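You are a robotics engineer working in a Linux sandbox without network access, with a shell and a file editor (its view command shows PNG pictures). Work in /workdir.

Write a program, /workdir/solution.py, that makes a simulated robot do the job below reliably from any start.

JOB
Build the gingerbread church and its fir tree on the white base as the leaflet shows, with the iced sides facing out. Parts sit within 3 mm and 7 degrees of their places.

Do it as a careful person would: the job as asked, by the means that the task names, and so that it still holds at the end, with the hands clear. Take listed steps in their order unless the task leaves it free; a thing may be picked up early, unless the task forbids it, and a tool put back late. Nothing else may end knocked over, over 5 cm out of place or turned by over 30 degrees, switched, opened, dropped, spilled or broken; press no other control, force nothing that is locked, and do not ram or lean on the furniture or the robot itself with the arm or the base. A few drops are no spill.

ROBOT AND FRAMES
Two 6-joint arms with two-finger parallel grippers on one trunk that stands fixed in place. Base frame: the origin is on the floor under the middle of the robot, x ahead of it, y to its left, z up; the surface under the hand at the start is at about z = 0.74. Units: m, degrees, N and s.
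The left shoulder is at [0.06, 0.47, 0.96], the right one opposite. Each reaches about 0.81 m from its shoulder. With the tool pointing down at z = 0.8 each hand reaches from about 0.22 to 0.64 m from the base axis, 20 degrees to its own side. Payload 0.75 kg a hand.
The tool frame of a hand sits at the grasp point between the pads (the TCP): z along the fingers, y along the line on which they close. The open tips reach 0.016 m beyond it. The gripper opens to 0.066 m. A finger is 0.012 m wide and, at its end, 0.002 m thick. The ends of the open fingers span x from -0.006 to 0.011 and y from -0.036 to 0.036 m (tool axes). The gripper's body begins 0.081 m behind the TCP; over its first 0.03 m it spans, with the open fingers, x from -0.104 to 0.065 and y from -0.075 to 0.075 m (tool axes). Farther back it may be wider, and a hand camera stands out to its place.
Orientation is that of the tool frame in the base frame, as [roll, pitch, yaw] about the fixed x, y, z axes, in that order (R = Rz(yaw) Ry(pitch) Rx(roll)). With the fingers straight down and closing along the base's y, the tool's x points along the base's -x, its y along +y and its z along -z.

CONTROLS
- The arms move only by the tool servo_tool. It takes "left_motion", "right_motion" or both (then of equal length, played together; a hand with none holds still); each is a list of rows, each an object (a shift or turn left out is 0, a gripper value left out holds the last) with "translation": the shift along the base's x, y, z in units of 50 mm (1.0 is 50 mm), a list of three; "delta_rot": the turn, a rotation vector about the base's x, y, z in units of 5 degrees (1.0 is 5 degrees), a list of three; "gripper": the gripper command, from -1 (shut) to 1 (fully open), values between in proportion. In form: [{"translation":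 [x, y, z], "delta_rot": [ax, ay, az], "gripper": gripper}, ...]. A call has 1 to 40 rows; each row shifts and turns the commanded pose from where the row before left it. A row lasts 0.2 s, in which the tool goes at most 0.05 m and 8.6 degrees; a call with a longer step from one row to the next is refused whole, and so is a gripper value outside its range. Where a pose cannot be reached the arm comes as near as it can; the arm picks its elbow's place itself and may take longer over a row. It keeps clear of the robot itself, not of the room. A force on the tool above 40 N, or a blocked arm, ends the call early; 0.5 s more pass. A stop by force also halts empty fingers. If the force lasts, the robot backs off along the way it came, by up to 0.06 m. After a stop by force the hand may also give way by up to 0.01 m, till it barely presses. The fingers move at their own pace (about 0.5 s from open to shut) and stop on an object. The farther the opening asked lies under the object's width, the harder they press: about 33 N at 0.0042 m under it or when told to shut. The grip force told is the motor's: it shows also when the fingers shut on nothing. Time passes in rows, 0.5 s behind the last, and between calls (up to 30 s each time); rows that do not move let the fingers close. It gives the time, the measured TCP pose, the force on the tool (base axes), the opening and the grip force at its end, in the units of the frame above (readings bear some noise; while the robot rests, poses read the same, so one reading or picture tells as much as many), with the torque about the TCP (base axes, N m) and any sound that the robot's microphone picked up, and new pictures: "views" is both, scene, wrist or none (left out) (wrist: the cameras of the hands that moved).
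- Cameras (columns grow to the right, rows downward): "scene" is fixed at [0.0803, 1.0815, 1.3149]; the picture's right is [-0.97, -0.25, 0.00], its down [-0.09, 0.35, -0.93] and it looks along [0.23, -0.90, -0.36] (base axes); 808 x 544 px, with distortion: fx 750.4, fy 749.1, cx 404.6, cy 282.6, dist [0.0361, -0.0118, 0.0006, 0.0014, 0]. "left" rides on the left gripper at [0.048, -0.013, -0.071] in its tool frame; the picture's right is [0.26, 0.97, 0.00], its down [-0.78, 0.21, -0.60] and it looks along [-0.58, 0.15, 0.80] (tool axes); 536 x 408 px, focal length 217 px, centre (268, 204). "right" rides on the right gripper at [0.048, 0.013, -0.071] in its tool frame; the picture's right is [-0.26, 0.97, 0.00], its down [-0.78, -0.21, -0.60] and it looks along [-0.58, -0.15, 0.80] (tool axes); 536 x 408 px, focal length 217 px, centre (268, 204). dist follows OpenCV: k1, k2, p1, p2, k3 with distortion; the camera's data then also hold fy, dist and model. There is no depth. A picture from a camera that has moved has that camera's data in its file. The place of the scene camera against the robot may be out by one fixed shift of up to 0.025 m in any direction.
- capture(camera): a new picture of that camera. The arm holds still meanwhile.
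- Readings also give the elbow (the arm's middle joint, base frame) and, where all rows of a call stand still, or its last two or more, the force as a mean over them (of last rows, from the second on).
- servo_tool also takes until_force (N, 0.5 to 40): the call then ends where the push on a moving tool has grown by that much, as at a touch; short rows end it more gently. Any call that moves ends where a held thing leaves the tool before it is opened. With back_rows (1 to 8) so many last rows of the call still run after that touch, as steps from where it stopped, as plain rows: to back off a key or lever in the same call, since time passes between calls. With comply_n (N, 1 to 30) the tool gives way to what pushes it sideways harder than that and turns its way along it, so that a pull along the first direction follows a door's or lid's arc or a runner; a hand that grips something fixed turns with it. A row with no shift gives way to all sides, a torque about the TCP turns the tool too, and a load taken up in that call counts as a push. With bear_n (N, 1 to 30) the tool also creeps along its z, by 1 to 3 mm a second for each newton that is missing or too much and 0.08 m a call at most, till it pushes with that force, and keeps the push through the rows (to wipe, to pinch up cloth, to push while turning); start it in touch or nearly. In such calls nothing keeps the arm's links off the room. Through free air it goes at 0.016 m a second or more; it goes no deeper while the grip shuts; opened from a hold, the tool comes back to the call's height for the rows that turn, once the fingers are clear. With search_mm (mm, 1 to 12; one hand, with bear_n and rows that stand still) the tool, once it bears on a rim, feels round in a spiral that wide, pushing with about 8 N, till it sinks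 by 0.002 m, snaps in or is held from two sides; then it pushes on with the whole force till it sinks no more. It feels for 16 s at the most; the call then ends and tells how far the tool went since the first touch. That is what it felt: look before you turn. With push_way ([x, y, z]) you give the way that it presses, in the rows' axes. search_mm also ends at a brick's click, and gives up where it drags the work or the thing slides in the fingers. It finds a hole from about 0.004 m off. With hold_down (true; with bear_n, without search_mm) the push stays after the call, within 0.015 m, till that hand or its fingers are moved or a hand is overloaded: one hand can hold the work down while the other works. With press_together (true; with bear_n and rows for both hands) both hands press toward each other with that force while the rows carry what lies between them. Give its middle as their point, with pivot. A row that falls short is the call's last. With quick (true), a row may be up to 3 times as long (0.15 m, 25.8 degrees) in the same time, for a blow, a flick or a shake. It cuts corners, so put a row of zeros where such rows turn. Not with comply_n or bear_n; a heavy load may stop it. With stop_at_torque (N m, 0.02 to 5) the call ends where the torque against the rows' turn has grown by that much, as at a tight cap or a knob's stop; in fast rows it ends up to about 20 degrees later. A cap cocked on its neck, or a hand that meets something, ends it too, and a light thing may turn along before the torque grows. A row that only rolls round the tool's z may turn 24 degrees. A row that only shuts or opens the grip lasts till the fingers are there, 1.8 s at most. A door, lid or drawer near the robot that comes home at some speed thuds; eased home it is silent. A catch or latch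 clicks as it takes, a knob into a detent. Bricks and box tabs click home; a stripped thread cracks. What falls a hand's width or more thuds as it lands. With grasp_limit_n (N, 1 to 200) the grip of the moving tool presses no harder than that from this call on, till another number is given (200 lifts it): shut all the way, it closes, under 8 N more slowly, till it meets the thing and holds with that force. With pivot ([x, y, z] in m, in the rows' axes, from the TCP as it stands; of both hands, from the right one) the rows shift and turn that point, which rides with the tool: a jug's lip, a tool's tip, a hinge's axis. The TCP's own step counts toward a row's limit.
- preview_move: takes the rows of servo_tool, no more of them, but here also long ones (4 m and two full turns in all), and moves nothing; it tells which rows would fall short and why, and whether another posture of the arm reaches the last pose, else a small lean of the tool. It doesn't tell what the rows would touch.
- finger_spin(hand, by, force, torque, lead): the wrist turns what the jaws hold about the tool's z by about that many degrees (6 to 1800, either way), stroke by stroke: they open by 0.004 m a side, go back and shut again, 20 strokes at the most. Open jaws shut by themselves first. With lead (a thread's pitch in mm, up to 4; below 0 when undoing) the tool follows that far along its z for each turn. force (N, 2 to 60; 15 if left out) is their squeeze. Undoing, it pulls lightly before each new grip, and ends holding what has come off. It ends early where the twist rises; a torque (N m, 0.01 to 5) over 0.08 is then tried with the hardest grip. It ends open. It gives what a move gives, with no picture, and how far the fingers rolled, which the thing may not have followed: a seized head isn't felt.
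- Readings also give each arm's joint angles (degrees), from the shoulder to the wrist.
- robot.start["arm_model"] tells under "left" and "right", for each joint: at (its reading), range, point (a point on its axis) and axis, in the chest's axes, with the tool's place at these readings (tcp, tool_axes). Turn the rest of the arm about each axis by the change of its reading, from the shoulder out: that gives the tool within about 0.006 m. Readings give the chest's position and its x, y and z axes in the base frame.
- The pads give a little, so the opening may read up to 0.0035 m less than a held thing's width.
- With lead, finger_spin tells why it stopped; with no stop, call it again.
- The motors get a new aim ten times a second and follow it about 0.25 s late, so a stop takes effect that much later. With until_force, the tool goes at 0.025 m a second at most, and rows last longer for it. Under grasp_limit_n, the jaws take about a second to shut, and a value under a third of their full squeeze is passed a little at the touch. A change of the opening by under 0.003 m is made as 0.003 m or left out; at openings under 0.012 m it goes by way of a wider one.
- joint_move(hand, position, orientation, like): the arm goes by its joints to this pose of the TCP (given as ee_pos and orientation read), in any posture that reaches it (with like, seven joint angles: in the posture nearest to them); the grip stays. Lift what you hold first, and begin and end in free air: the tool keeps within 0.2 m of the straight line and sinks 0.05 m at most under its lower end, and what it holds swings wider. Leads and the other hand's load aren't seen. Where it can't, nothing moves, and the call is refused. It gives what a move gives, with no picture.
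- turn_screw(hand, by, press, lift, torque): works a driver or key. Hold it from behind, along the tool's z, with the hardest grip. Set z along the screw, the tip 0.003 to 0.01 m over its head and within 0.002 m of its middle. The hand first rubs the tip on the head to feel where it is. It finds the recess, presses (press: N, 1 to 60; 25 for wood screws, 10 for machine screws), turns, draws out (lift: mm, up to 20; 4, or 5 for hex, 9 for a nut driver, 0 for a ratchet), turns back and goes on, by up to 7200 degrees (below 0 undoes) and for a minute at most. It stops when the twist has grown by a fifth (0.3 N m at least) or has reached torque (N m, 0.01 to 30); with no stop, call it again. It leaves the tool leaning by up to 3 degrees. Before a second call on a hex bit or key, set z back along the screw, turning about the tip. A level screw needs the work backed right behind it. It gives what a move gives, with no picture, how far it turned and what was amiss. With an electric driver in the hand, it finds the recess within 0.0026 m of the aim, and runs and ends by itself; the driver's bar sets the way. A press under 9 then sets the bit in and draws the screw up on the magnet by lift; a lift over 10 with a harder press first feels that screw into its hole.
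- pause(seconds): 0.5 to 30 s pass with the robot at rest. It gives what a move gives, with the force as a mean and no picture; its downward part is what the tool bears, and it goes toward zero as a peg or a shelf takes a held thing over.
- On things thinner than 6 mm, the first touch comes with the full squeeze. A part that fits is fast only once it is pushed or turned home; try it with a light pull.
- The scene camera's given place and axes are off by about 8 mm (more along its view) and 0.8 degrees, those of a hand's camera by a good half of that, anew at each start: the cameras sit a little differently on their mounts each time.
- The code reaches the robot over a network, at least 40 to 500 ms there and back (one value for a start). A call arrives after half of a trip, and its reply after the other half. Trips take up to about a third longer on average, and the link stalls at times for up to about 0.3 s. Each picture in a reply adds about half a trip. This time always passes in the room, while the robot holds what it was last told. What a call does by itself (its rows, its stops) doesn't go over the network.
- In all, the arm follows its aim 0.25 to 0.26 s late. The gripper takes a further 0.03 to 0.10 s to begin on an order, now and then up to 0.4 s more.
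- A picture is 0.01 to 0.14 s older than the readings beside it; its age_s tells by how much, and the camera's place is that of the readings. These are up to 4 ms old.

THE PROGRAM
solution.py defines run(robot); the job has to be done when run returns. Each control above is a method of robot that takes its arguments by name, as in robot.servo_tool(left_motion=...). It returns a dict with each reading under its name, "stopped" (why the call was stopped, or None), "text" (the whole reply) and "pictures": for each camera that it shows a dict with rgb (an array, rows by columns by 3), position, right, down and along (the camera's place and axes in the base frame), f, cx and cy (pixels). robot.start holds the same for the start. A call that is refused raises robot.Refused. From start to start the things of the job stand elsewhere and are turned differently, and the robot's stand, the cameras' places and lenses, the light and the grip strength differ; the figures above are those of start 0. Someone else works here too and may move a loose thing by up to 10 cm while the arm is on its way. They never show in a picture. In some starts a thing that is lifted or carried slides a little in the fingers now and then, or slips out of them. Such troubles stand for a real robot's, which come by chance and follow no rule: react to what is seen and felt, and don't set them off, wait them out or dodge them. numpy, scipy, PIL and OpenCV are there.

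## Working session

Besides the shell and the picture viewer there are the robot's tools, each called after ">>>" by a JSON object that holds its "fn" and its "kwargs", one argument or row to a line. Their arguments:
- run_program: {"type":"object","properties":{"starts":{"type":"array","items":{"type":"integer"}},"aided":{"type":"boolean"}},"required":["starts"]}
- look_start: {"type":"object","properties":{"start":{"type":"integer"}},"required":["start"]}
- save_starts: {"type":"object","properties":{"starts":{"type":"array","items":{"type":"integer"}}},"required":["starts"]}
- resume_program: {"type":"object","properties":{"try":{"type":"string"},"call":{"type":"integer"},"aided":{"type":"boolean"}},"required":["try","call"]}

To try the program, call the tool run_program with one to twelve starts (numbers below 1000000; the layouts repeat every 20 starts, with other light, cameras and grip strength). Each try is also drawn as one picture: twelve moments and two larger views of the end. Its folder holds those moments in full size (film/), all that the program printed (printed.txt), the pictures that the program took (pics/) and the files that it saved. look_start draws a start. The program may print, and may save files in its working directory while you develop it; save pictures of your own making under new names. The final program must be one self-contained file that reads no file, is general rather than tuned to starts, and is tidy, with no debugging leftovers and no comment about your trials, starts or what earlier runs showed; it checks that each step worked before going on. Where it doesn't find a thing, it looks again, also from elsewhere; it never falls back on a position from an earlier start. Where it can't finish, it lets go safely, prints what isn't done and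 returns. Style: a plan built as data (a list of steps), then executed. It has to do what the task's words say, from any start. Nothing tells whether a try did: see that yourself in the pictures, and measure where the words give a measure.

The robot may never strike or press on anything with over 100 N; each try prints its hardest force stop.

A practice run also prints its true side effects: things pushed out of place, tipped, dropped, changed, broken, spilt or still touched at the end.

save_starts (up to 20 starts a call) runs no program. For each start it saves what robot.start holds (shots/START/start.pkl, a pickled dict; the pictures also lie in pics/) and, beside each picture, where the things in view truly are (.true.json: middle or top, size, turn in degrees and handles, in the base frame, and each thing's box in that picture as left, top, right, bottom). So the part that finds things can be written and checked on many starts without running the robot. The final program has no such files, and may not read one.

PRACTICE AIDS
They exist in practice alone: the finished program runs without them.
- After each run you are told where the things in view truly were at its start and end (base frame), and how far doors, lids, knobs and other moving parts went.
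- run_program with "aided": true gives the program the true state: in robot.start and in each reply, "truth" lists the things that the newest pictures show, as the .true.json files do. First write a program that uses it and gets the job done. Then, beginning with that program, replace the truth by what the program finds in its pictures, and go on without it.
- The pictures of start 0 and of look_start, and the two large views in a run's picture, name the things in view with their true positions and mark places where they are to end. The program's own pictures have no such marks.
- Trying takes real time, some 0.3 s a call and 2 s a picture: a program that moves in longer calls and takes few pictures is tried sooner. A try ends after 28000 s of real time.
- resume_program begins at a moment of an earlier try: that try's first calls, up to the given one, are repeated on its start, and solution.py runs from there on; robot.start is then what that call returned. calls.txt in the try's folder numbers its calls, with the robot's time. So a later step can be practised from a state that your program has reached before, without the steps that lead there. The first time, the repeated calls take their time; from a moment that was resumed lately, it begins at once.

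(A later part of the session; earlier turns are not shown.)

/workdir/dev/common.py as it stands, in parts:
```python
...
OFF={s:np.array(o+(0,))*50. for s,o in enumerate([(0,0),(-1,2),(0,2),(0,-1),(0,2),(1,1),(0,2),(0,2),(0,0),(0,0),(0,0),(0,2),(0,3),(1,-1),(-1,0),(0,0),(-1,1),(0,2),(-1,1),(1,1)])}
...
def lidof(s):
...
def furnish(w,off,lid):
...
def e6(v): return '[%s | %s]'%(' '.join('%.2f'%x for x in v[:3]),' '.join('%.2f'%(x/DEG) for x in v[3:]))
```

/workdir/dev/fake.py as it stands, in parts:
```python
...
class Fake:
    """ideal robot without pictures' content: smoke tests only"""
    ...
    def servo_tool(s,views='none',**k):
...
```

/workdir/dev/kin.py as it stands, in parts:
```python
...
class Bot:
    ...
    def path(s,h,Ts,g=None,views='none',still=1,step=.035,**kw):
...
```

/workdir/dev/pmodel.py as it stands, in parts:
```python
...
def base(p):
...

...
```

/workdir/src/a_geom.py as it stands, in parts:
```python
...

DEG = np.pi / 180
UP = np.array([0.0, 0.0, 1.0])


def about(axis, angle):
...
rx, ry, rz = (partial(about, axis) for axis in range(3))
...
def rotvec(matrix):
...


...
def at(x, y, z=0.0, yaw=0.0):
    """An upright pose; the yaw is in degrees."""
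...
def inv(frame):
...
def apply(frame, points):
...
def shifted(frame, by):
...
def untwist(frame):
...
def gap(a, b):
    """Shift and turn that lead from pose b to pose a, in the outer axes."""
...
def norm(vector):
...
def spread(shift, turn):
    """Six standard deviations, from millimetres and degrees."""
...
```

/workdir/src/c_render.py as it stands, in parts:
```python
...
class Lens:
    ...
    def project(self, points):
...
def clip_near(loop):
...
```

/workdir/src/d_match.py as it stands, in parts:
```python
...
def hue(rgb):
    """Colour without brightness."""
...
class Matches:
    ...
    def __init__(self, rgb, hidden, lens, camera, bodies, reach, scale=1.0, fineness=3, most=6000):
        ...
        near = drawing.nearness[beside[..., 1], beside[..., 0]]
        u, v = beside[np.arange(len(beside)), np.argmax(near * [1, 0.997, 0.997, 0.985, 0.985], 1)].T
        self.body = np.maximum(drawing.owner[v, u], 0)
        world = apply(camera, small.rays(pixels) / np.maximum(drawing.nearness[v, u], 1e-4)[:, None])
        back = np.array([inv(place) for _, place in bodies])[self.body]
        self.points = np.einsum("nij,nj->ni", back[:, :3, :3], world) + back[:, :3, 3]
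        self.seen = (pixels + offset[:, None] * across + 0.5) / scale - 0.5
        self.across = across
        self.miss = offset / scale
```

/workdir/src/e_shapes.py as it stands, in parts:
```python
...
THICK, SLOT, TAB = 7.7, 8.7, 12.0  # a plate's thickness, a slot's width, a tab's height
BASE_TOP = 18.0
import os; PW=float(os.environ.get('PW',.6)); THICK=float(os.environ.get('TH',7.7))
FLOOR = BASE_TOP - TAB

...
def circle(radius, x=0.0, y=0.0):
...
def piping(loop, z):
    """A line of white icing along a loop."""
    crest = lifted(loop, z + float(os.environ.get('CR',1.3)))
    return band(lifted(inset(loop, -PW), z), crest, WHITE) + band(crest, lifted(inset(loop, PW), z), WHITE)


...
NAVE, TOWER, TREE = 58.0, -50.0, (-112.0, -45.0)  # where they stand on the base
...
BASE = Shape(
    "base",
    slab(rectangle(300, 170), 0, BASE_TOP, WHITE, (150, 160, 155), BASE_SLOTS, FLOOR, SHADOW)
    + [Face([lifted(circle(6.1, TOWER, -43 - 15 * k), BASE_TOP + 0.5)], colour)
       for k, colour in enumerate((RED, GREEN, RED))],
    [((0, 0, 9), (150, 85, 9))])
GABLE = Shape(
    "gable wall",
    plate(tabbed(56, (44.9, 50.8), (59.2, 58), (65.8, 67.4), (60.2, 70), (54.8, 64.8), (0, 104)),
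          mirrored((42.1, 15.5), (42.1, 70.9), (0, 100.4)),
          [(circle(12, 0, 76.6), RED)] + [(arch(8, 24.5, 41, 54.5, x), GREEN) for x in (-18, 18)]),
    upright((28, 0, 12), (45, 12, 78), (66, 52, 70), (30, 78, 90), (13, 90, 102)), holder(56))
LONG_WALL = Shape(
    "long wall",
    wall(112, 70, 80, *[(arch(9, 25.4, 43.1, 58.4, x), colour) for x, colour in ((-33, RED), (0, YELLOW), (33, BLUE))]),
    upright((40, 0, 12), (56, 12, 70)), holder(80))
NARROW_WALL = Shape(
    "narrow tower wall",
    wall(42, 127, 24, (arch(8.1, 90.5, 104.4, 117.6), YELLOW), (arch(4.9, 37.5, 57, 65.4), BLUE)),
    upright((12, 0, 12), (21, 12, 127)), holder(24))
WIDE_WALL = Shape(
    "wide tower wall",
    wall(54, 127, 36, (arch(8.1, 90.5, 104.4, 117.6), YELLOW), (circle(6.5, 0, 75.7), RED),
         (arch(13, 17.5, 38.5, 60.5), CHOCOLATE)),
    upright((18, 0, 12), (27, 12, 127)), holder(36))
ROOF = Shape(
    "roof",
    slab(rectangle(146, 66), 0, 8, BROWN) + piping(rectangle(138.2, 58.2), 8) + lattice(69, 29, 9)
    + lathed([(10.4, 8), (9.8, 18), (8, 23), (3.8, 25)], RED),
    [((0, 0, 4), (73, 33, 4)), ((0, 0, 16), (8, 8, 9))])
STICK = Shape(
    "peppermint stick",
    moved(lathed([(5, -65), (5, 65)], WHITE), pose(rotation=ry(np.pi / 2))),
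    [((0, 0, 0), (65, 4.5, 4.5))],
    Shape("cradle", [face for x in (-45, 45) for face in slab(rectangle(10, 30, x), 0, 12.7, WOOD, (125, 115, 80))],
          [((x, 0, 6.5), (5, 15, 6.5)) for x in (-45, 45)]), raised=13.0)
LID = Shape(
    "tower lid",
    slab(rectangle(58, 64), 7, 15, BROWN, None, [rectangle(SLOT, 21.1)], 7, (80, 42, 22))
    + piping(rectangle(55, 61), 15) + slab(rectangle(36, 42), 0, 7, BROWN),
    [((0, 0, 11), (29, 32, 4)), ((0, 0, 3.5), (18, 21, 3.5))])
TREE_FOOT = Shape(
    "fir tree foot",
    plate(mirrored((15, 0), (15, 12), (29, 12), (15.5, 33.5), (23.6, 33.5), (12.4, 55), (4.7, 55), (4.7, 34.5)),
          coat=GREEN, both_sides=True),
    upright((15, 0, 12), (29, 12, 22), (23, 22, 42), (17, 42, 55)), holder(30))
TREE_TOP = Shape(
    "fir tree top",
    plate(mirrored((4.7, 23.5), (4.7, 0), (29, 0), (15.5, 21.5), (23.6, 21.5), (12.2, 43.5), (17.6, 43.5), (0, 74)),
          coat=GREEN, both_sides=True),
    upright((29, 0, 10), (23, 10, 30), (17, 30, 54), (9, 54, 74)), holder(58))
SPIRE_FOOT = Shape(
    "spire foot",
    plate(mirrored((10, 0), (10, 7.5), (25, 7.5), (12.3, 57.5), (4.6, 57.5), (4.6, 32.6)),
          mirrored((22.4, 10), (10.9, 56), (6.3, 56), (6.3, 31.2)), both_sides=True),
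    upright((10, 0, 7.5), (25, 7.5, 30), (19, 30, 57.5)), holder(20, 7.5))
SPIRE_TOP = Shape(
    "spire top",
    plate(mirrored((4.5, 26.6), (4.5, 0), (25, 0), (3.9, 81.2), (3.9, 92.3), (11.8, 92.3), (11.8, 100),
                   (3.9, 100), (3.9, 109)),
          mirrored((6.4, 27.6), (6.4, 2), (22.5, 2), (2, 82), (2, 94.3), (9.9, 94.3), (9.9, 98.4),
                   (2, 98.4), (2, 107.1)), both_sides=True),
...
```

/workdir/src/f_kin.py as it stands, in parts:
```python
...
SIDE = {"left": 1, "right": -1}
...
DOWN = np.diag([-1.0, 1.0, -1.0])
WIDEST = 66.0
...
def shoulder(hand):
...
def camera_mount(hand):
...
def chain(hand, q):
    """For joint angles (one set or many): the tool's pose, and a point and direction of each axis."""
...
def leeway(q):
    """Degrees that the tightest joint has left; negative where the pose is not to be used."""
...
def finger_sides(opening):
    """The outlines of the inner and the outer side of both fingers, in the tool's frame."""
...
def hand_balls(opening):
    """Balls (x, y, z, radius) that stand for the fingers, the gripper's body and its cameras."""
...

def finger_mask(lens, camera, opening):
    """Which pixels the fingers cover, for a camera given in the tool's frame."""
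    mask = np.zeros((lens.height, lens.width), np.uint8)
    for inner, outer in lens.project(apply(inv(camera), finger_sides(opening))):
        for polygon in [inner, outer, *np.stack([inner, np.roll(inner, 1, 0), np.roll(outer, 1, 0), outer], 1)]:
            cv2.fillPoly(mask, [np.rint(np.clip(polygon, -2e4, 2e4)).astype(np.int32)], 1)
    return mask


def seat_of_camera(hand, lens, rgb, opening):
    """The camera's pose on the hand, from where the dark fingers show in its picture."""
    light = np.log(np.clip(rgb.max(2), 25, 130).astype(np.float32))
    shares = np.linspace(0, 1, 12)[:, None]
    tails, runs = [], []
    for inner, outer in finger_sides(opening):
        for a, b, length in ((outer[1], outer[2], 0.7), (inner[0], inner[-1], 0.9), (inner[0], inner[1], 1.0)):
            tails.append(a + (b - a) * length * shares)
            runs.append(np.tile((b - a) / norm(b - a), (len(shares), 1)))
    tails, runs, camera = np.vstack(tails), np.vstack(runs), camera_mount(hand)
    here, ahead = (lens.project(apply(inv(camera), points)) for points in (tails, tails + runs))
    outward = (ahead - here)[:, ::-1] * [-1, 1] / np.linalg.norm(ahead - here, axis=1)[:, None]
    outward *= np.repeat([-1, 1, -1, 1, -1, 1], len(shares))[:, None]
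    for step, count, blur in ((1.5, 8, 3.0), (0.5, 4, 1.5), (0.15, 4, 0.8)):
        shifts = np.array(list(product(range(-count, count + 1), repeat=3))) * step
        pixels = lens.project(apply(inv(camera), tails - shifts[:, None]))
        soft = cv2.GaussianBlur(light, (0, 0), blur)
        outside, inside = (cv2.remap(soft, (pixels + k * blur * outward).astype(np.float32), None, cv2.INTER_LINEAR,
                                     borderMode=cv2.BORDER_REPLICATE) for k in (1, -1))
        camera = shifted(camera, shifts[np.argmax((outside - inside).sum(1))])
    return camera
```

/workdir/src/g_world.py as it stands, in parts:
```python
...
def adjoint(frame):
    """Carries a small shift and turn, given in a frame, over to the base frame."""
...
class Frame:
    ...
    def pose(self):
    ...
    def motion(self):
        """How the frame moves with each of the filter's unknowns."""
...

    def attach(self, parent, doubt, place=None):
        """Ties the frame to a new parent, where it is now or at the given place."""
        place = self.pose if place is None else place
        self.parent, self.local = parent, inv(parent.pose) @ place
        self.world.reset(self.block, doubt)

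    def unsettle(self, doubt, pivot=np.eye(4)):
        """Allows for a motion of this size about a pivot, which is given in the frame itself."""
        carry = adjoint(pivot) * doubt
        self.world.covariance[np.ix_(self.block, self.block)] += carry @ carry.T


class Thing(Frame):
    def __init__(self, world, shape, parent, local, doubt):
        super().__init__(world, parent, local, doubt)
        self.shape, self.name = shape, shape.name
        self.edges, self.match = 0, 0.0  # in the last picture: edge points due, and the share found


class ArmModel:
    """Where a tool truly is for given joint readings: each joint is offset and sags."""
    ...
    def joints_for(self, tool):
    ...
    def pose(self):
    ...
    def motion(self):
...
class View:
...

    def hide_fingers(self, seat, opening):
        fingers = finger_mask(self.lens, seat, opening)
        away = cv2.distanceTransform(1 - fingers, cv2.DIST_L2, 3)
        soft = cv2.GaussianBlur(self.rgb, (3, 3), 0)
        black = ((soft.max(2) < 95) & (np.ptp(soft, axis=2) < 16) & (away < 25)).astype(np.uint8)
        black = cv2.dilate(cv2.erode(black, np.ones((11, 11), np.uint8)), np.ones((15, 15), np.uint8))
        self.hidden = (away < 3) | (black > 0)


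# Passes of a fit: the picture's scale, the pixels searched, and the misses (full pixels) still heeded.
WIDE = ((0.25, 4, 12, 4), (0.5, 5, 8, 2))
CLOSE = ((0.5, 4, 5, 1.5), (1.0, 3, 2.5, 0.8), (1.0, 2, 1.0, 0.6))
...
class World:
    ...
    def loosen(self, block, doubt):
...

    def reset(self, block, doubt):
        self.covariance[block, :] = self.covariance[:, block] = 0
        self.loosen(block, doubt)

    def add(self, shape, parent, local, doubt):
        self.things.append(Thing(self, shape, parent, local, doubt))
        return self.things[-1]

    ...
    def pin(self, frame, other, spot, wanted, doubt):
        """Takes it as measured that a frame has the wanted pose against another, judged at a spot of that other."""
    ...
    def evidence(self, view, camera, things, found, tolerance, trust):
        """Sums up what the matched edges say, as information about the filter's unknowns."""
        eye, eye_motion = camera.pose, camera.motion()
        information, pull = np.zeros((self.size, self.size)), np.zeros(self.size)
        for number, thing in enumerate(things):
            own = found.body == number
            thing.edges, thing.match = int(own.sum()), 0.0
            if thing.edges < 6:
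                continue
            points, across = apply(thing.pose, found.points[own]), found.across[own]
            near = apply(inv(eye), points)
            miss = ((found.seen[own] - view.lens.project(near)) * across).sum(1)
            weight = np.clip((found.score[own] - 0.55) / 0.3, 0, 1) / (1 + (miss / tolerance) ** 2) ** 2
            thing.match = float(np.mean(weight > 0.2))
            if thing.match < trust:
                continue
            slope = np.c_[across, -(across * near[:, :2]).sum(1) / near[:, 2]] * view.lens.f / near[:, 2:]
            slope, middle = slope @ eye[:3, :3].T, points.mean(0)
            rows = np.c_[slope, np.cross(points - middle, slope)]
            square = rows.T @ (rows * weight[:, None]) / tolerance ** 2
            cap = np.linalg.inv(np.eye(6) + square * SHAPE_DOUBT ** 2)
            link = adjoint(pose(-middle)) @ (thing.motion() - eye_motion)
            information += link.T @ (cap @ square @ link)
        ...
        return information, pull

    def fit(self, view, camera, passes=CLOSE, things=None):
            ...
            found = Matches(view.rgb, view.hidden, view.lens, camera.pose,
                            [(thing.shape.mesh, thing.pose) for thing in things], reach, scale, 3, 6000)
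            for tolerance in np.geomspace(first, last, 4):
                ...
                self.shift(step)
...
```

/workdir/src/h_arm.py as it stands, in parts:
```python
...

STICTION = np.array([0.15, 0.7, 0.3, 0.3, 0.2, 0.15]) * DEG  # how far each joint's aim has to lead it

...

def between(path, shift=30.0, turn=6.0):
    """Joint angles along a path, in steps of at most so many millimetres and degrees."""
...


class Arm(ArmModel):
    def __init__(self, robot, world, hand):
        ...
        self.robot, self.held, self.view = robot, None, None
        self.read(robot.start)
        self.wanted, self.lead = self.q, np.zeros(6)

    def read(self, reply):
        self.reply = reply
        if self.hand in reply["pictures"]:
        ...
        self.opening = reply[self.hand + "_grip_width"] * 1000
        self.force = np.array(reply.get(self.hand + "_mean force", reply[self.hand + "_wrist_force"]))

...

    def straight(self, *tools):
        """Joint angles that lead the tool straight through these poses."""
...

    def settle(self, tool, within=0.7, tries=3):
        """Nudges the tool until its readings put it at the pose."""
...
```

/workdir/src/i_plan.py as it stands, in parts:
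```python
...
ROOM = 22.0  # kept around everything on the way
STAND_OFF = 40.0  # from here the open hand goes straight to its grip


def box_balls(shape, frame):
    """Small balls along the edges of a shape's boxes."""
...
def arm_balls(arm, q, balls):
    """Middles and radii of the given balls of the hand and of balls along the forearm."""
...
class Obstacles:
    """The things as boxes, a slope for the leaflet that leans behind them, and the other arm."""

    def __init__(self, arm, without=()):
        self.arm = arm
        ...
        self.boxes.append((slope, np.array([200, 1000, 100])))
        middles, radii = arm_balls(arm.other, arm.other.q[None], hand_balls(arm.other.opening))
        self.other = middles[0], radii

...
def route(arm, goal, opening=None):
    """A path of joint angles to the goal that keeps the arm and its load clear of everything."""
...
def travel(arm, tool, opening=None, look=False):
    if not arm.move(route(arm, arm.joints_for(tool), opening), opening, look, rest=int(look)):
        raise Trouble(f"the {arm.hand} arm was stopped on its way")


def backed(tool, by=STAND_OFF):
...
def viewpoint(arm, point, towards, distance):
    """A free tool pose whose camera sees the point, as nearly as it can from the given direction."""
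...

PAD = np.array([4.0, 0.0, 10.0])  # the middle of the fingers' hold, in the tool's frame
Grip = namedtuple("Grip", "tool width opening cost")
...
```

```bash
cd /workdir && python3 - <<'E'
def sub(f,*pairs):
    s=open(f).read()
    for a,b in zip(pairs[::2],pairs[1::2]):
        assert s.count(a)==1,(f,a,s.count(a)); s=s.replace(a,b)
    open(f,'w').write(s)
open('dev/ed.py','w').write('''def sub(f,*pairs):
    f='/workdir/'+f; s=open(f).read()
    for a,b in zip(pairs[::2],pairs[1::2]):
        assert s.count(a)==1,(f,a,s.count(a)); s=s.replace(a,b)
    open(f,'w').write(s)
def cut(f,a,b,new):
    f='/workdir/'+f; s=open(f).read(); assert s.count(a)==1,(f,a,s.count(a)); i=s.index(a); j=len(s) if b is None else s.index(b,i+1)
    open(f,'w').write(s[:i]+new+s[j:])
''')
import sys; sys.path.insert(0,'dev')
from ed import *
sub('src/e_shapes.py',"float(os.environ.get('CR',1.3))","1.1","-PW","-0.75","loop, PW","loop, 0.75","\nimport os; PW=float(os.environ.get('PW',.6)); THICK=float(os.environ.get('TH',7.7))","")
sub('src/a_geom.py',"DEG = np.pi / 180\n","DEG = np.pi / 180\nHOOK = [lambda *a: None]  # DEV\nnote = lambda *a: HOOK[0](*a)  # DEV\n")
sub('src/d_match.py',"        self.miss = offset / scale\n","""        self.miss = offset / scale  # DEV
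        shown = (drawing.owner > 0) & ~hidden
        alike = np.linalg.norm(hue(drawn[shown]) - hue(rgb[shown]), axis=1) < 0.42
        self.area, self.alike = (np.bincount(drawing.owner[shown], w, len(bodies)) / scale ** 2 for w in (None, alike))
""")
cut('src/g_world.py',"    def attach(","    def unsettle",'''    def attach(self, parent):
        """Ties the frame, where it is now, to a new parent."""
        world, place = self.world, self.pose
        change = np.eye(world.size)
        change[self.block] = adjoint(inv(place)) @ (self.motion() - parent.motion())
        world.covariance = change @ world.covariance @ change.T
        world.loosen(self.block, spread(0.05, 0.05))
        self.parent, self.local = parent, inv(parent.pose) @ place

    def put(self, parent, place, doubt):
        """Forgets where the frame was and starts anew at the given place."""
        self.parent, self.local = parent, inv(parent.pose) @ place
        self.world.covariance[self.block, :] = self.world.covariance[:, self.block] = 0
        self.world.loosen(self.block, doubt)

''')
cut('src/g_world.py',"    def reset(","    def add(",'''    def state(self):
        return self.covariance.copy(), [dict(vars(thing)) for thing in self.things], [m.local for m in self.members]

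    def restore(self, state):
        self.covariance = state[0].copy()
        for thing, attributes in zip(self.things, state[1]):
            vars(thing).update(attributes)
        for member, local in zip(self.members, state[2]):
            member.local = local

''')
sub('src/g_world.py',"        self.edges, self.match = 0, 0.0  # in the last picture: edge points due, and the share found\n",
"""        self.edges, self.match = 0, 0.0  # in the last picture: edge points due, and the share found
        self.area, self.alike = 0, 0.0  # pixels due, and the share that had its colours
        self.placed = False
""",
"            thing.edges, thing.match = int(own.sum()), 0.0\n","""            thing.edges, thing.match = int(own.sum()), 0.0
            thing.area, thing.alike = found.area[number], found.alike[number] / (found.area[number] + 1)
""",", reach, scale, 3, 6000)",", reach, scale)")
cut('src/g_world.py',"    def hide_fingers","# Passes of",'''    def hide_hands(self, camera, arms):
        hands = np.max([hand_mask(self.lens, inv(arm.pose) @ camera, arm.opening) for arm in arms], 0)
        away = cv2.distanceTransform(1 - hands, cv2.DIST_L2, 3)
        soft = cv2.GaussianBlur(self.rgb, (3, 3), 0)
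        black = ((soft.max(2) < 95) & (np.ptp(soft, axis=2) < 16) & (away < 25)).astype(np.uint8)
        black = cv2.dilate(cv2.erode(black, np.ones((11, 11), np.uint8)), np.ones((15, 15), np.uint8))
        self.hidden = (away < 3) | (black > 0)


''')
open('src/g_world.py','a').write('''
    def refit(self, view, camera, thing, doubt, pivot):
        """Fits the picture, and lets the thing have moved by the doubt if that explains it clearly better."""
        before = self.state()
        self.fit(view, camera)
        steady, match, local = self.state(), thing.match, thing.local
        self.restore(before)
        thing.unsettle(doubt, pivot)
        self.fit(view, camera, WIDE + CLOSE)
        note("refit", match, thing.match, untwist(inv(local @ pivot) @ thing.local @ pivot))  # DEV
        if thing.match < 1.12 * match + 0.02:
            self.restore(steady)
''')
cut('src/f_kin.py',"def finger_mask","def seat_of",'''def hand_mask(lens, camera, opening):
    """Which pixels a hand covers, for a camera given in its tool's frame."""
    mask = np.zeros((lens.height, lens.width), np.uint8)
    for inner, outer in apply(inv(camera), finger_sides(opening)):
        for polygon in [inner, outer, *np.stack([inner, np.roll(inner, 1, 0), np.roll(outer, 1, 0), outer], 1)]:
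            polygon = lens.project(clip_near(polygon))
            if len(polygon):
                cv2.fillPoly(mask, [np.rint(np.clip(polygon, -2e4, 2e4)).astype(np.int32)], 1)
    if norm(camera[:3, 3] - camera_mount("left")[:3, 3]) > 45:
        for *middle, radius in hand_balls(opening):
            near = apply(inv(camera), middle)
            if near[2] > radius > 10:
                cv2.circle(mask, lens.project(near).astype(int).tolist(), int(lens.f * radius / near[2]), 1, -1)
    return mask


''')
cut('src/h_arm.py',"STICTION =","def between",'''STICTION = np.array([0.14, 0.82, 0.3, 0.03, 0.05, 0.0]) * DEG  # how far each joint's aim has to lead it
PAD = np.array([4.0, 0.0, 10.0])  # the middle of the fingers' hold, in the tool's frame


class Trouble(Exception):
    """A step did not come out as it should."""


class Lost(Trouble):
    """A thing is not where it was believed to be."""

    def __init__(self, thing, how):
        super().__init__(f"the {thing.name} {how}")
        self.thing = thing


''')
cut('src/h_arm.py',"        self.read(robot.start)","    def read",'''        self.read(robot.start)
        self.wanted = self.aim = self.q
        self.lead, self.slack = np.zeros(6), np.zeros(6)

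''')
cut('src/h_arm.py',"        self.force =","    def straight",'''        self.squeeze = reply[self.hand + "_grip_force"]
        self.force = np.array(reply[self.hand + "_wrist_force"])

    def rows(self, path, pace):
        """Rows along a path of joint angles, with each aim ahead of its joint by the stiction."""
        rows = []
        for q in between([self.wanted, *path], 32 * pace, 7 * pace):
            self.lead = np.clip(self.lead + 20 * (q - self.wanted), -STICTION, STICTION)
            last, self.wanted, self.aim = self.aim, q, q + self.lead + self.slack
            step = gap(*chain(self.hand, [self.aim, last])[0])
            count = int(max(norm(step[:3]) / 49, norm(step[3:]) / (8.4 * DEG))) + 1
            rows += [{"translation": (step[:3] / 50 / count).tolist(),
                      "delta_rot": (step[3:] / DEG / 5 / count).tolist()} for _ in range(count)]
        return rows

    def move(self, path=(), opening=None, look=False, pace=1.0, rest=0, touching=False):
        """Follows a path of joint angles; unless it may end in touch, learns from where the arm comes to rest."""
        far = len(path) and np.abs(path[-1] - self.wanted).max() > 8 * DEG
        rows = self.rows(path, pace) + [{} for _ in range(rest if len(path) else max(rest, 1))]
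        if opening is not None:
            rows[0]["gripper"] = float(np.clip(2 * opening / WIDEST - 1, -1, 1))
        for first in range(0, len(rows), 40):
            views = "wrist" if look and first + 40 >= len(rows) else "none"
            self.read(self.robot.servo_tool(**{self.hand + "_motion": rows[first:first + 40]}, views=views))
            stopped = self.reply["stopped"] or "commanded pose" in self.reply["text"]
            if stopped:
                note("STOP", self.reply["stopped"], self.reply["text"][:300])  # DEV
                self.wanted, self.aim, self.lead = self.q, self.q + self.slack, np.zeros(6)
            if self.held and self.squeeze < 1.5:
                raise Lost(self.held, "slipped out of the fingers")
            if stopped:
                raise Trouble(f"the {self.hand} arm was stopped")
        if len(path) and not touching:
            self.slack = self.slack + (0.8 if far else 0.3) * (self.wanted - self.q)
        if not touching:
            self.wanted = self.q
        if look:
            self.study()

    def study(self, passes=CLOSE):
        """Fits the model to the newest picture of this hand's camera."""
        self.view.hide_hands(self.camera.pose, (self, self.other))
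        if self.held:
            hold = inv(self.held.local) @ pose(PAD)
            self.held.unsettle(spread((0.1, 0.05, 0.1), (0.3, 0.3, 0.2)), hold)
            self.world.refit(self.view, self.camera, self.held, spread((3, 0.3, 3), (2, 8, 2)), hold)
        else:
            self.world.fit(self.view, self.camera, passes)

''')
sub('src/i_plan.py','''    if not arm.move(route(arm, arm.joints_for(tool), opening), opening, look, rest=int(look)):
        raise Trouble(f"the {arm.hand} arm was stopped on its way")
''','''    arm.move(route(arm, arm.joints_for(tool), opening), opening, look, rest=1)


def parking(arm):
    return pose(shoulder(arm.hand) + (190, 0, 80), DOWN)


def park(arm):
    if norm(gap(parking(arm), arm.pose)[:3]) > 40:
        travel(arm, parking(arm))
''',"def __init__(self, arm, without=()):","def __init__(self, arm, without=(), other_parked=False):",
"        middles, radii = arm_balls(arm.other, arm.other.q[None], hand_balls(arm.other.opening))\n",
"""        q = arm.other.joints_for(parking(arm.other)) if other_parked else arm.other.q
        middles, radii = arm_balls(arm.other, q[None], hand_balls(arm.other.opening))
""")
cut('src/i_plan.py',"PAD = np",None,'''# tool: its pose in the part's frame; bite: how far under the width the fingers are told to close
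Grip = namedtuple("Grip", "tool width opening bite flat cost")


def grips_at(spots, yaws, tilts, width, opening, bite, flat=True):
    """Grips on spots (x, y, z, cost) of a part, closing along its y turned by a yaw, leaning sideways."""
    return [Grip(pose(spot[:3], rz(yaw * DEG) @ ry(tilt * DEG) @ DOWN) @ pose(-PAD), width, opening, bite, flat,
                 spot[3] + (tilt / 45) ** 2) for spot, yaw, tilt in product(spots, yaws, tilts)]


def plate_grips(*spots, bite=3.0):
    spots = {(x * sign, 0, z, cost) for x, z, cost in spots for sign in (-1, 1)}
    return grips_at(sorted(spots), (0, 180), range(-80, 81, 10), 8.0, 26.0, bite)


GRIPS = {
    GABLE: plate_grips((0, 78, 0), (20, 68, 0.6)),
    LONG_WALL: plate_grips((0, 52, 0), (10, 55, 0.5), (25, 55, 1.2)),
    NARROW_WALL: plate_grips((0, 108, 0), (10, 116, 0.5), (8, 88, 0.4)),
    WIDE_WALL: plate_grips((0, 108, 0), (0, 117, 0.2), (7, 118, 0.4), (15, 116, 0.7), (14, 88, 0.7)),
    TREE_FOOT: plate_grips((0, 26, 0), (12, 40, 0.8)),
    SPIRE_FOOT: plate_grips((0, 23, 0), (10.5, 44, 0.8)),
    TREE_TOP: plate_grips((0, 55, 0), (0, 34, 0.5), bite=1.2),
    SPIRE_TOP: plate_grips((0, 64, 0), (0, 40, 0.5)),
    ROOF: grips_at([(0, 0, 17.5, 0)], range(0, 360, 15), range(-50, 51, 10), 20.0, 44.0, 3.0, flat=False),
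    STICK: grips_at([(x, 0, 3, abs(x) / 30) for x in (-20, 0, 20)], (0, 180), range(-50, 51, 10), 10.2, 28.0, 1.7),
    LID: grips_at([(0, 0, 12, 0)], (90, 270), range(-60, 61, 10), 58.0, WIDEST, 4.0),
}


def strain(arm, part, tools, openings):
    """How ill each row of tool poses suits the arm: infinite if out of reach or not free."""
    q, obstacles = arm.joints_for(tools), Obstacles(arm, [part], other_parked=True)
    spare, costs = leeway(q).min(1), np.full(len(q), np.inf)
    smooth = np.abs(np.diff(q, axis=1)).max((1, 2)) < 70 * DEG
    for opening in set(openings):
        fit = (spare > 0) & smooth & np.equal(openings, opening)
        if fit.any():
            gaps = obstacles.gaps(q[fit].reshape(-1, 6), hand_balls(opening)).reshape(fit.sum(), -1).min(1)
            costs[fit] = np.where(gaps > 0.5, 3 * np.exp(-spare[fit] / 8) + 3 * np.exp(-np.abs(gaps) / 4), np.inf)
    return costs


def slackened(grip):
    """The opening that lets go of a part."""
    return min(WIDEST, grip.width + 10)


def taking_costs(arm, part, places, grips):
    """For each grip, the cost of taking the part from a place; with one grip, for each of many places."""
    tools = places @ np.array([grip.tool for grip in grips])
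    openings = np.broadcast_to([grip.opening for grip in grips], len(tools))
    return strain(arm, part, np.stack([backed(tools), tools, shifted(tools, UP * LIFT)], 1), openings)


def placing_costs(arm, part, ways, grips):
    """For each grip, the cost of the best of the ways into the place, and which that is."""
    tools = ways[:, None] @ np.array([grip.tool for grip in grips])[:, None]
    tools = np.concatenate([tools, backed(tools[:, :, -1:], 30)], 2)
    costs = np.array([strain(arm, part, some, [slackened(grip) for grip in grips]) for some in tools])
    return costs.min(0) + [grip.cost for grip in grips], costs.argmin(0)


# One arm takes the part with a grip and either goes one of the ways or leaves it to a taker at a meeting place.
Transfer = namedtuple("Transfer", "cost part arm grip way meeting taker second", defaults=[None] * 7)
RELAY_COST = 2.5


def hands_apart(first, second):
    balls = [hand_balls(grip.opening) for grip in (first, second)]
    middles = [apply(grip.tool, own[:, :3]) for grip, own in zip((first, second), balls)]
    return (cdist(*middles) - 1.15 * (balls[0][:, 3:] + balls[1][:, 3])).min() > 5


def meeting_in_air(arm, taker, part, first, second):
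    """The cost and the pose at which one hand best passes the part to the other."""
    tips = [apply(grip.tool, PAD) for grip in (first, second)]
    if first.tool[:3, 2] @ second.tool[:3, 2] > 0.6 or norm(tips[0] - tips[1]) < 14 or not hands_apart(first, second):
        return np.inf, None
    height = arm.world.things[0].pose[2, 3] + 235
    turns = (rz(np.arange(0, 360, 30) * DEG)[:, None] @ ry(np.arange(-90, 91, 30) * DEG)).reshape(-1, 3, 3)
    places = np.vstack([pose((x, y, height), turns) for x, y in product((220, 300), (-70, 0, 70))]) @ pose(-tips[1])
    q = [hand.joints_for(np.stack([places @ grip.tool, backed(places @ grip.tool)], 1))
         for hand, grip in ((arm, first), (taker, second))]
    costs = sum(3 * np.exp(-leeway(own).min(1) / 12) for own in q) + 0.3 * (1 - places[:, 2, 2])
    best = np.argmin(costs)
    return costs[best] + sum(taking_costs(hand, part, places[best], [grip])[0]
                             for hand, grip in ((arm, first), (taker, second))), places[best]


def meeting_on_mat(arm, taker, part, first, second):
    """The cost and the pose of the best free spot to put the part down and take it anew."""
    mat, *others = arm.world.things
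    reach = norm(part.shape.boxes[0, 1, :2])
    low, high = mat.extent
    spots = np.array(list(product(*[np.arange(a + reach, b - reach, 30) for a, b in zip(low, high)])))
    taken = np.vstack([box_balls(thing.shape, thing.pose) for thing in others if thing is not part])
    spots = spots[cdist(spots, taken[:, :2]).min(1) > reach + 15]
    places = np.array([mat.pose @ at(x, y, 0, yaw) for x, y in spots for yaw in range(0, 360, 30)]).reshape(-1, 4, 4)
    spare = np.minimum(*[leeway(hand.joints_for(places @ grip.tool)) for hand, grip in ((arm, first), (taker, second))])
    places = places[np.argsort(-spare)[:12]]
    costs = sum(taking_costs(hand, part, places, [grip]) for hand, grip in ((arm, first), (taker, second)))
    return min(zip(costs, places), key=lambda option: option[0], default=(np.inf, None))


def best_transfer(arms, parts, ways):
    """The cheapest way to bring one of the parts to its place, directly or by a change of grip."""
    best, starts = Transfer(np.inf), []
    for part, arm in product(parts, arms):
        if arm.held or arm.other.held:
            if arm.held is not part:
                continue
            grips, taking = [arm.grip._replace(tool=inv(part.local))], np.zeros(1)
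        else:
            grips = GRIPS[part.shape]
            taking = taking_costs(arm, part, part.pose, grips)
        placing, way = placing_costs(arm, part, ways, grips)
        k = np.argmin(taking + placing)
        if taking[k] + placing[k] < best.cost:
            best = Transfer(taking[k] + placing[k], part, arm, grips[k], way[k])
        starts.append((part, arm, grips, taking + [0.4 * min(grip.cost, 4) for grip in grips]))
    for (part, arm, grips, taking), taker in product(starts, arms):
        meet = meeting_in_air if part.shape.stand else meeting_on_mat
        if taking.min() + RELAY_COST > best.cost or (taker is arm and part.shape.stand):
            continue
        seconds = GRIPS[part.shape]
        costs = RELAY_COST + taking[:, None] + placing_costs(taker, part, ways, seconds)[0]
        tried = 0
        for i, j in zip(*np.unravel_index(np.argsort(costs, None), costs.shape)):
            if costs[i, j] >= best.cost or tried > 12:
                break
            cost, meeting = meet(arm, taker, part, grips[i], seconds[j])
            tried += meeting is not None
            if costs[i, j] + cost < best.cost:
                best = Transfer(costs[i, j] + cost, part, arm, grips[i], None, meeting, taker, seconds[j])
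    if best.cost == np.inf:
        raise Trouble(f"no arm can bring the {parts[0].name} to its place")
    return best
''')
sub('src/i_plan.py',"straight to its grip\n","straight to its grip\nLIFT = 28.0  # a part is drawn straight up this far\n")
E
cat > src/k_skills.py <<'E'
from i_plan import *  # DEV

# ---------------------------------------------------------------- taking, passing on and placing

# shape: what is placed; anchor: the shape that it goes on; place: its pose on that; turns: yaws that do equally well;
# way: poses (against the place) that it comes in by; rim: the height at which it would sit if it missed its socket
Step = namedtuple("Step", "shape anchor place turns way rim")


def check_seen(part):
    if part.area > 150 and (part.alike < 0.4 or part.match < 0.2):
        raise Lost(part, "is not where it was")


def shut(arm, part, grip):
    """Closes on the part no harder than it takes, and ties the part to the hand."""
    bite = grip.bite
    for _ in range(4):
        arm.move(opening=grip.width - bite, rest=3)
        note("shut", bite, arm.opening, arm.squeeze)  # DEV
        if arm.squeeze > 3.2 * grip.bite - 0.1 * grip.width:
            break
        bite += 0.5
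        arm.move(opening=slackened(grip), rest=2)
    else:
        raise Lost(part, "was not between the fingers")
    hold = inv(part.pose) @ arm.pose @ pose(PAD)
    part.attach(arm)
    part.unsettle(spread((0.3, 1.0, 0.3), (2.0, 0.7, 1.5)), hold)
    square = 0.8 if grip.flat else 50
    arm.world.pin(part, arm, pose(PAD), inv(grip.tool), spread((50, 0.3, 50), (square, 50, square)))
    arm.held, arm.grip = part, grip


def grasp(arm, part, grip):
    travel(arm, backed(part.pose @ grip.tool), grip.opening, look=True)
    check_seen(part)
    arm.move(arm.straight(backed(part.pose @ grip.tool, 32), backed(part.pose @ grip.tool, 2)), look=True, pace=0.4)
    check_seen(part)
    arm.settle(part.pose @ grip.tool, 1.2)
    shut(arm, part, grip)


def pick(arm, part, grip):
    park(arm.other)
    grasp(arm, part, grip)
    arm.move(arm.straight(shifted(arm.pose, UP * LIFT)), pace=0.2, look=True)


def let_go(arm, parent=None):
    """Opens the hand and draws it back; the part stays with the parent, or with the other hand."""
    part, arm.held = arm.held, None
    if parent:
        part.attach(parent)
        part.unsettle(spread(1.5, 2.5), pose(part.shape.boxes[0, 0]))
    arm.move(arm.straight(arm.pose), touching=True)
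    arm.move(opening=slackened(arm.grip), rest=2)
    arm.move(arm.straight(backed(arm.pose)), pace=0.3, look=bool(parent))


def lead(arm, places, **how):
    """Moves the held part straight through these poses."""
    arm.move(arm.straight(*[place @ inv(arm.held.local) for place in places]), **how)


def feel_in(arm, home, rim):
    """Lowers the held part in short presses; where it lands on the rim, lifts it and aims anew."""
    part, chance = arm.held, np.random.default_rng(0)
    press = 1.5 + arm.grip.bite
    aside, misses, lift = np.zeros(2), 0, []
    lowest = (inv(home()) @ part.pose)[2, 3]
    while misses < 30:
        lead(arm, [home() @ at(*aside, lowest + dz) for dz in lift + [-press]], pace=0.06, touching=True)
        height, lift = (inv(home()) @ part.pose)[2, 3], []
        note("peck", misses, aside, untwist(inv(home()) @ part.pose), arm.force, arm.squeeze)  # DEV
        if -4 < height < lowest - 0.35 * press:
            lowest = height
            continue
        if height < rim / 2 or misses % 2 == 0:
            arm.move(look=True, touching=True)
            height = (inv(home()) @ part.pose)[2, 3]
            note("seen", untwist(inv(home()) @ part.pose))  # DEV
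            if height < min(rim / 2, 5):
                return
        misses += 1
        aside, lowest, lift = chance.normal(0, min(0.08 * misses, 1.2), 2), height, [0.0, 4.0]
    raise Trouble(f"the {part.name} does not go into its place")


def pass_on(move):
    """Leaves the part to the taker, from hand to hand or by way of the mat."""
    arm, part, mat = move.arm, move.part, move.arm.world.things[0]
    if part.shape.stand:
        travel(arm, move.meeting @ inv(part.local), look=True)
        part.unsettle(spread(1.5, 1.0), inv(part.local))
        grasp(move.taker, part, move.second)
        let_go(arm)
        park(arm)
    else:
        travel(arm, move.meeting @ at(0, 0, LIFT) @ inv(part.local), look=True)
        lead(arm, [move.meeting @ at(0, 0, 4)], pace=0.3)
        feel_in(arm, lambda: move.meeting, 10)
        let_go(arm, mat)
        pick(move.taker, part, move.second)


def misplacement(part, home):
    """How far the middle of a part is from where it belongs, in millimetres and degrees."""
    off = inv(home) @ part.pose
    middle = part.shape.mesh.tails.mean(0)
    turn = rotvec(off[:3, :3]) * ([0, 1, 1] if part.shape is STICK else 1)
    return norm(apply(off, middle) - middle), norm(turn) / DEG


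def place(arm, step, anchor, turn):
    part = arm.held

    def home():
        return anchor.pose @ step.place @ turn

    first, *way = [inv(turn) @ stop @ turn for stop in step.way]
    travel(arm, home() @ first @ inv(part.local), look=True)
    lead(arm, [home() @ stop for stop in [first, *way]], pace=0.3, look=True)
    note("hover", untwist(inv(home()) @ part.pose))  # DEV
    if step.rim:
        feel_in(arm, home, step.rim)
    else:
        arm.settle(home() @ way[-1] @ inv(part.local), 1.0)
    let_go(arm, anchor)
    note("PLACED", part.name, untwist(inv(home()) @ part.pose), misplacement(part, home()))  # DEV
    check_seen(part)
    shift, angle = misplacement(part, home())
    if shift > 4 or angle > 6:
        raise Trouble(f"the {part.name} sits {shift:.0f} mm and {angle:.0f} degrees off")
    part.placed = True


def ways_of(step, anchor):
    stops = step.way + [np.eye(4)] * bool(step.rim)
    return np.array([[anchor.pose @ step.place @ stop @ at(0, 0, 0, yaw) for stop in stops] for yaw in step.turns])


def carry_out(step, arms):
    """Fetches a part for the step and places it."""
    things = arms[0].world.things
    anchor = next(thing for thing in things if thing.shape is step.anchor)
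    parts = [thing for thing in things if thing.shape is step.shape and not thing.placed]
    parts = [part for part in parts if part.parent is anchor] or parts
    for _ in range(4):
        move = best_transfer(arms, parts, ways_of(step, anchor))
        note("transfer", move)  # DEV
        if not move.arm.held:
            pick(move.arm, move.part, move.grip)
        if move.meeting is None:
            return place(move.arm, step, anchor, at(0, 0, 0, step.turns[move.way]))
        pass_on(move)
    raise Trouble(f"no grip suits the {step.shape.name}")
E
cat > src/l_main.py <<'E'
from k_skills import *  # DEV

# ---------------------------------------------------------------- the plan, in the leaflet's order

PITCH = 35.6 * DEG  # of the roofs
ONE_WAY, BOTH_WAYS = (0,), (0, 180)
INTO_SLOT = [at(0, 0, 40), at(0, 0, 17)]
BETWEEN_GABLES = [at(0, 0, 90, 25), at(0, 0, 20, 25), at(0, 0, 17)]
AGAINST_TOWER = [at(0, -22, 45), at(0, -6, 20), at(0, 0, 17)]

PLAN = [
    Step(GABLE, BASE, at(NAVE - 61, 0, FLOOR, -90), ONE_WAY, INTO_SLOT, TAB),
    Step(GABLE, BASE, at(NAVE + 61, 0, FLOOR, 90), ONE_WAY, INTO_SLOT, TAB),
    Step(LONG_WALL, BASE, at(NAVE, 41, FLOOR, 180), ONE_WAY, BETWEEN_GABLES, TAB),
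    Step(LONG_WALL, BASE, at(NAVE, -41, FLOOR, 0), ONE_WAY, BETWEEN_GABLES, TAB),
    Step(NARROW_WALL, BASE, at(TOWER + 23, 0, FLOOR, 90), ONE_WAY, [at(0, 15, 40), at(0, 0, 17)], TAB),
    Step(NARROW_WALL, BASE, at(TOWER - 23, 0, FLOOR, -90), ONE_WAY, INTO_SLOT, TAB),
    Step(WIDE_WALL, BASE, at(TOWER, 26, FLOOR, 180), ONE_WAY, AGAINST_TOWER, TAB),
    Step(WIDE_WALL, BASE, at(TOWER, -26, FLOOR, 0), ONE_WAY, AGAINST_TOWER, TAB),
    *[Step(ROOF, BASE, at(NAVE, 0, 0, yaw) @ pose((0, -28, 90), rx(PITCH)), BOTH_WAYS,
           [at(0, 0, 35), at(0, 2, 12), at(0, 1, 5)], 7) for yaw in (180, 0)],
    Step(STICK, BASE, at(NAVE, 0, 116.2), BOTH_WAYS, [at(8, 0, 35), at(0, 0, 6)], 0),
    Step(LID, BASE, at(TOWER, 0, 126), BOTH_WAYS, [at(0, 0, 35), at(0, 0, 12)], 7),
    Step(TREE_FOOT, BASE, at(*TREE, FLOOR, 90), BOTH_WAYS, INTO_SLOT, TAB),
    Step(SPIRE_FOOT, LID, at(0, 0, 7.5, 90), BOTH_WAYS, [at(0, 0, 35), at(0, 0, 12)], 7.5),
    Step(TREE_TOP, TREE_FOOT, at(0, 0, TAB, 90), BOTH_WAYS, [at(0, 0, 70), at(0, 0, 48)], 20),
    Step(SPIRE_TOP, SPIRE_FOOT, at(0, 0, 7.5, 90), BOTH_WAYS, [at(0, 0, 75), at(0, 0, 55)], 23),
]
E
cat > dev/harness.py <<'E'
from common import *
from l_main import *
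import a_geom,e_shapes,h_arm,traceback,copyreg,glob
SHAPES=[s for s in vars(e_shapes).values() if isinstance(s,Shape)]; SHAPES+=[s.stand for s in SHAPES if s.stand]
def shape_no(k): return SHAPES[k]
copyreg.pickle(Shape,lambda s:(shape_no,(SHAPES.index(s),)))
def fmt(x):
    if isinstance(x,Transfer):
        g=lambda g:g and '%s t%.0f'%(np.round(apply(g.tool,PAD)),np.arccos(-g.tool[2,2])/DEG)
        return '%.1f %s %s %s'%(x.cost,x.part.name,x.arm.hand,g(x.grip))+('' if x.meeting is None else ' -> %s %s at %s'%(x.taker.hand,g(x.second),np.round(x.meeting[:3,3])))
    if isinstance(x,np.ndarray): return e6(x) if x.shape==(6,) else str(np.round(x,1))
    if isinstance(x,tuple): return ' '.join(map(fmt,x))
    return '%.2f'%x if isinstance(x,float) else str(x)
class Counted:
    def __init__(s,robot): s.r,s.n,s.start,s.last,s.Refused=robot,0,robot.start,robot.start,getattr(robot,'Refused',KeyError)
    def __getattr__(s,k):
        f=getattr(s.r,k)
        def g(**kw): s.n+=1; s.last=f(**kw); return s.last
        return g
class Log:
    def __init__(s,robot):
        s.robot,s.k,s.out,s.t0=robot,0,open('out.txt','w',buffering=1),time.time(); HOOK[0]=s.p; os.makedirs('L',exist_ok=True)
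        study=Arm.study
        def logged(a,*x): study(a,*x); s.shot(a)
        Arm.study=logged
    def p(s,*a): print(s.robot.n,*map(fmt,a),file=s.out)
    def shot(s,a):
        w=a.world; near=a.held or min([t for t in w.things if t.shape in GRIPS] or w.things,key=lambda t:norm(apply(t.pose,t.shape.boxes[-1,0])-apply(a.pose,(0,0,30))))
        pickle.dump(dict(hand=a.hand,view=a.view,cam=a.camera.pose,things=[(t.shape,t.pose) for t in w.things],q=a.q,opening=a.opening,truth=a.reply.get('truth')),open('L/%03d.pkl'%s.k,'wb'))
        s.p('#%d'%s.k,a.hand[0],'t%.0f/%.0f'%(a.reply['time'],time.time()-s.t0),near.name,near.edges,near.match,int(near.area),float(near.alike)); s.k+=1
    def save(s,arms,i):
        for a in arms: a.robot=None
        pickle.dump((arms,i,s.robot.n),open('state%02d.pkl'%i,'wb'))
        for a in arms: a.robot=s.robot
def setup(robot):
    tr=robot.start['truth']; get=lambda n:[t for t in tr if n in t['name']][0]
    off=np.array(get('spire top')['centre'])*1000-[425,245,804]; l=get('lid')
    w=World(); A=[Arm(robot,w,h) for h in SIDE]; furnish(w,off,at(l['centre'][0]*1000,l['centre'][1]*1000,0,l['yaw']))
    w.mat.extent=np.array([[241,-505],[569,389]])+off[:2]; w.base.placed=True
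    A[0].other,A[1].other=A[::-1]
    for a in A:
        a.camera.put(a,a.pose@seat_of_camera(a.hand,a.view.lens,a.view.rgb,66),spread(1,.4))
        for _ in range(3):
            P=w.covariance.copy(); w.covariance[36:]=0; w.covariance[:,36:]=0; w.loosen(np.arange(36,w.size),np.full(w.size-36,1e-4)); a.study(((.125,4,25,8),)+WIDE); w.covariance=P
        a.study()
    return A
def go(robot,resume=None,steps=range(16)):
    robot=Counted(robot); log=Log(robot)
    try:
        if resume:
            arms,first,robot.n=pickle.load(open(resume,'rb'))
            for a in arms: a.robot=robot
        else:
            arms,first=setup(robot),0
            for a in arms[::-1]:
                park(a.other)
                for d in ((-.5,SIDE[a.hand]*.3,1),(-.2,SIDE[a.hand],.8)): travel(a,viewpoint(a,a.world.base.pose[:3,3],np.array(d),200),66,True)
        for i,step in enumerate(PLAN):
            if i<first or i not in steps: continue
            log.save(arms,i); log.p('STEP',i,step.shape.name)
            try: carry_out(step,arms)
            except Trouble as e:
                log.p('TROUBLE',e)
                if any(a.held for a in arms): break
                for t in arms[0].world.things:
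                    if t.shape is step.shape and getattr(t.parent,'shape',0) is step.anchor: t.placed=True
        for a in arms: park(a)
    except Exception: traceback.print_exc(file=log.out)
E
cat > dev/t22.py <<'E'
from harness import *
from fake import Fake
for s in map(int,sys.argv[1:]):
    f=Fake(s); w=World(); A=[Arm(f,w,h) for h in SIDE]; furnish(w,OFF[s],lidof(s)); A[0].other,A[1].other=A[::-1]; w.mat.extent=np.array([[241,-505],[569,389]])+OFF[s][:2]
    print('==',s,OFF[s][:2]); line=[]
    for st in PLAN:
        an=next(t for t in w.things if t.shape is st.anchor); P=[t for t in w.things if t.shape is st.shape and not t.placed]; t0=time.time()
        try:
            m=best_transfer(A,P,ways_of(st,an)); p=m.part; line.append('%.1f'%m.cost)
            if m.cost>3: print('  ',fmt(m),'%.1fs'%(time.time()-t0))
        except Trouble as e: p=P[0]; print('  ',e)
        p.put(an,an.pose@st.place,spread(1,1)); p.placed=True
    print(*line)
E
cd dev; time python3 t22.py 0 2 3 5 12 13
```

```text
== 0 [0. 0.]
   3.1 spire foot left [-10.   0.  44.] t30 0.1s
0.4 0.2 0.6 0.2 1.7 0.8 2.8 1.6 1.6 0.4 1.6 2.9 1.5 3.1 1.0 1.6
== 2 [  0. 100.]
   no arm can bring the long wall to its place
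   7.9 tower lid right [ 0.  0. 12.] t10 -> left [ 0.  0. 12.] t10 at [284.  -2. 750.] 0.3s
2.5 0.8 0.9 0.7 0.2 1.4 0.8 2.6 0.5 1.8 7.9 1.5 0.8 1.0 0.9
== 3 [  0. -50.]
   3.7 narrow tower wall left [-10.   0. 116.] t50 0.2s
   4.0 narrow tower wall left [-8.  0. 88.] t50 -> right [  0.   0. 108.] t20 at [300.   0. 877.] 0.2s
   5.5 wide tower wall left [14.  0. 88.] t40 -> right [  7.   0. 118.] t30 at [296.  64. 867.] 0.5s
   5.4 spire foot left [10.  0. 44.] t20 -> right [ 0.  0. 23.] t50 at [220.   0. 962.] 0.2s
0.2 0.1 0.3 0.1 3.7 4.0 5.5 2.3 1.3 0.4 1.8 2.0 1.7 5.4 1.2 2.1
== 5 [50. 50.]
   no arm can bring the long wall to its place
   3.8 wide tower wall left [ -7.   0. 118.] t40 0.3s
   3.7 roof right [ 0.  0. 18.] t50 0.4s
   6.8 tower lid right [ 0.  0. 12.] t0 -> left [ 0.  0. 12.] t30 at [334. -52. 750.] 0.3s
1.8 1.7 0.9 1.5 1.5 3.8 1.8 3.7 0.4 2.0 6.8 1.3 2.3 1.0 1.8
== 12 [  0. 150.]
   4.9 gable wall right [-20.   0.  68.] t20 -> left [ 0.  0. 78.] t50 at [280.  34. 917.] 0.2s
   4.8 gable wall right [20.  0. 68.] t50 -> left [ 0.  0. 78.] t30 at [200. -34. 917.] 0.2s
   no arm can bring the long wall to its place
   3.3 long wall right [-10.   0.  55.] t30 0.2s
   6.1 tower lid right [ 0.  0. 12.] t10 -> left [ 0.  0. 12.] t0 at [284.  18. 750.] 0.3s
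4.9 4.8 3.3 0.5 0.1 0.8 0.7 2.1 0.4 2.3 6.1 1.6 0.8 1.1 0.7
== 13 [ 50. -50.]
   7.5 narrow tower wall left [ 10.   0. 116.] t0 -> right [-10.   0. 116.] t80 at [172. -83. 918.] 0.3s
   4.7 narrow tower wall left [-8.  0. 88.] t50 -> right [  0.   0. 108.] t30 at [300.  70. 877.] 0.2s
   7.6 wide tower wall left [14.  0. 88.] t40 -> right [  7.   0. 118.] t40 at [187. -56. 886.] 0.4s
   3.8 wide tower wall left [  7.   0. 118.] t40 0.2s
   6.1 spire foot left [10.  0. 44.] t10 -> right [ 0.  0. 23.] t60 at [220.  70. 962.] 0.2s
   3.3 spire top left [ 0.  0. 64.] t60 0.1s
0.5 0.3 1.9 0.2 7.5 4.7 7.6 3.8 1.8 0.4 1.6 2.4 1.9 6.1 1.5 3.3
real	0m18.991s
user	0m18.383s
sys	0m0.499s
```

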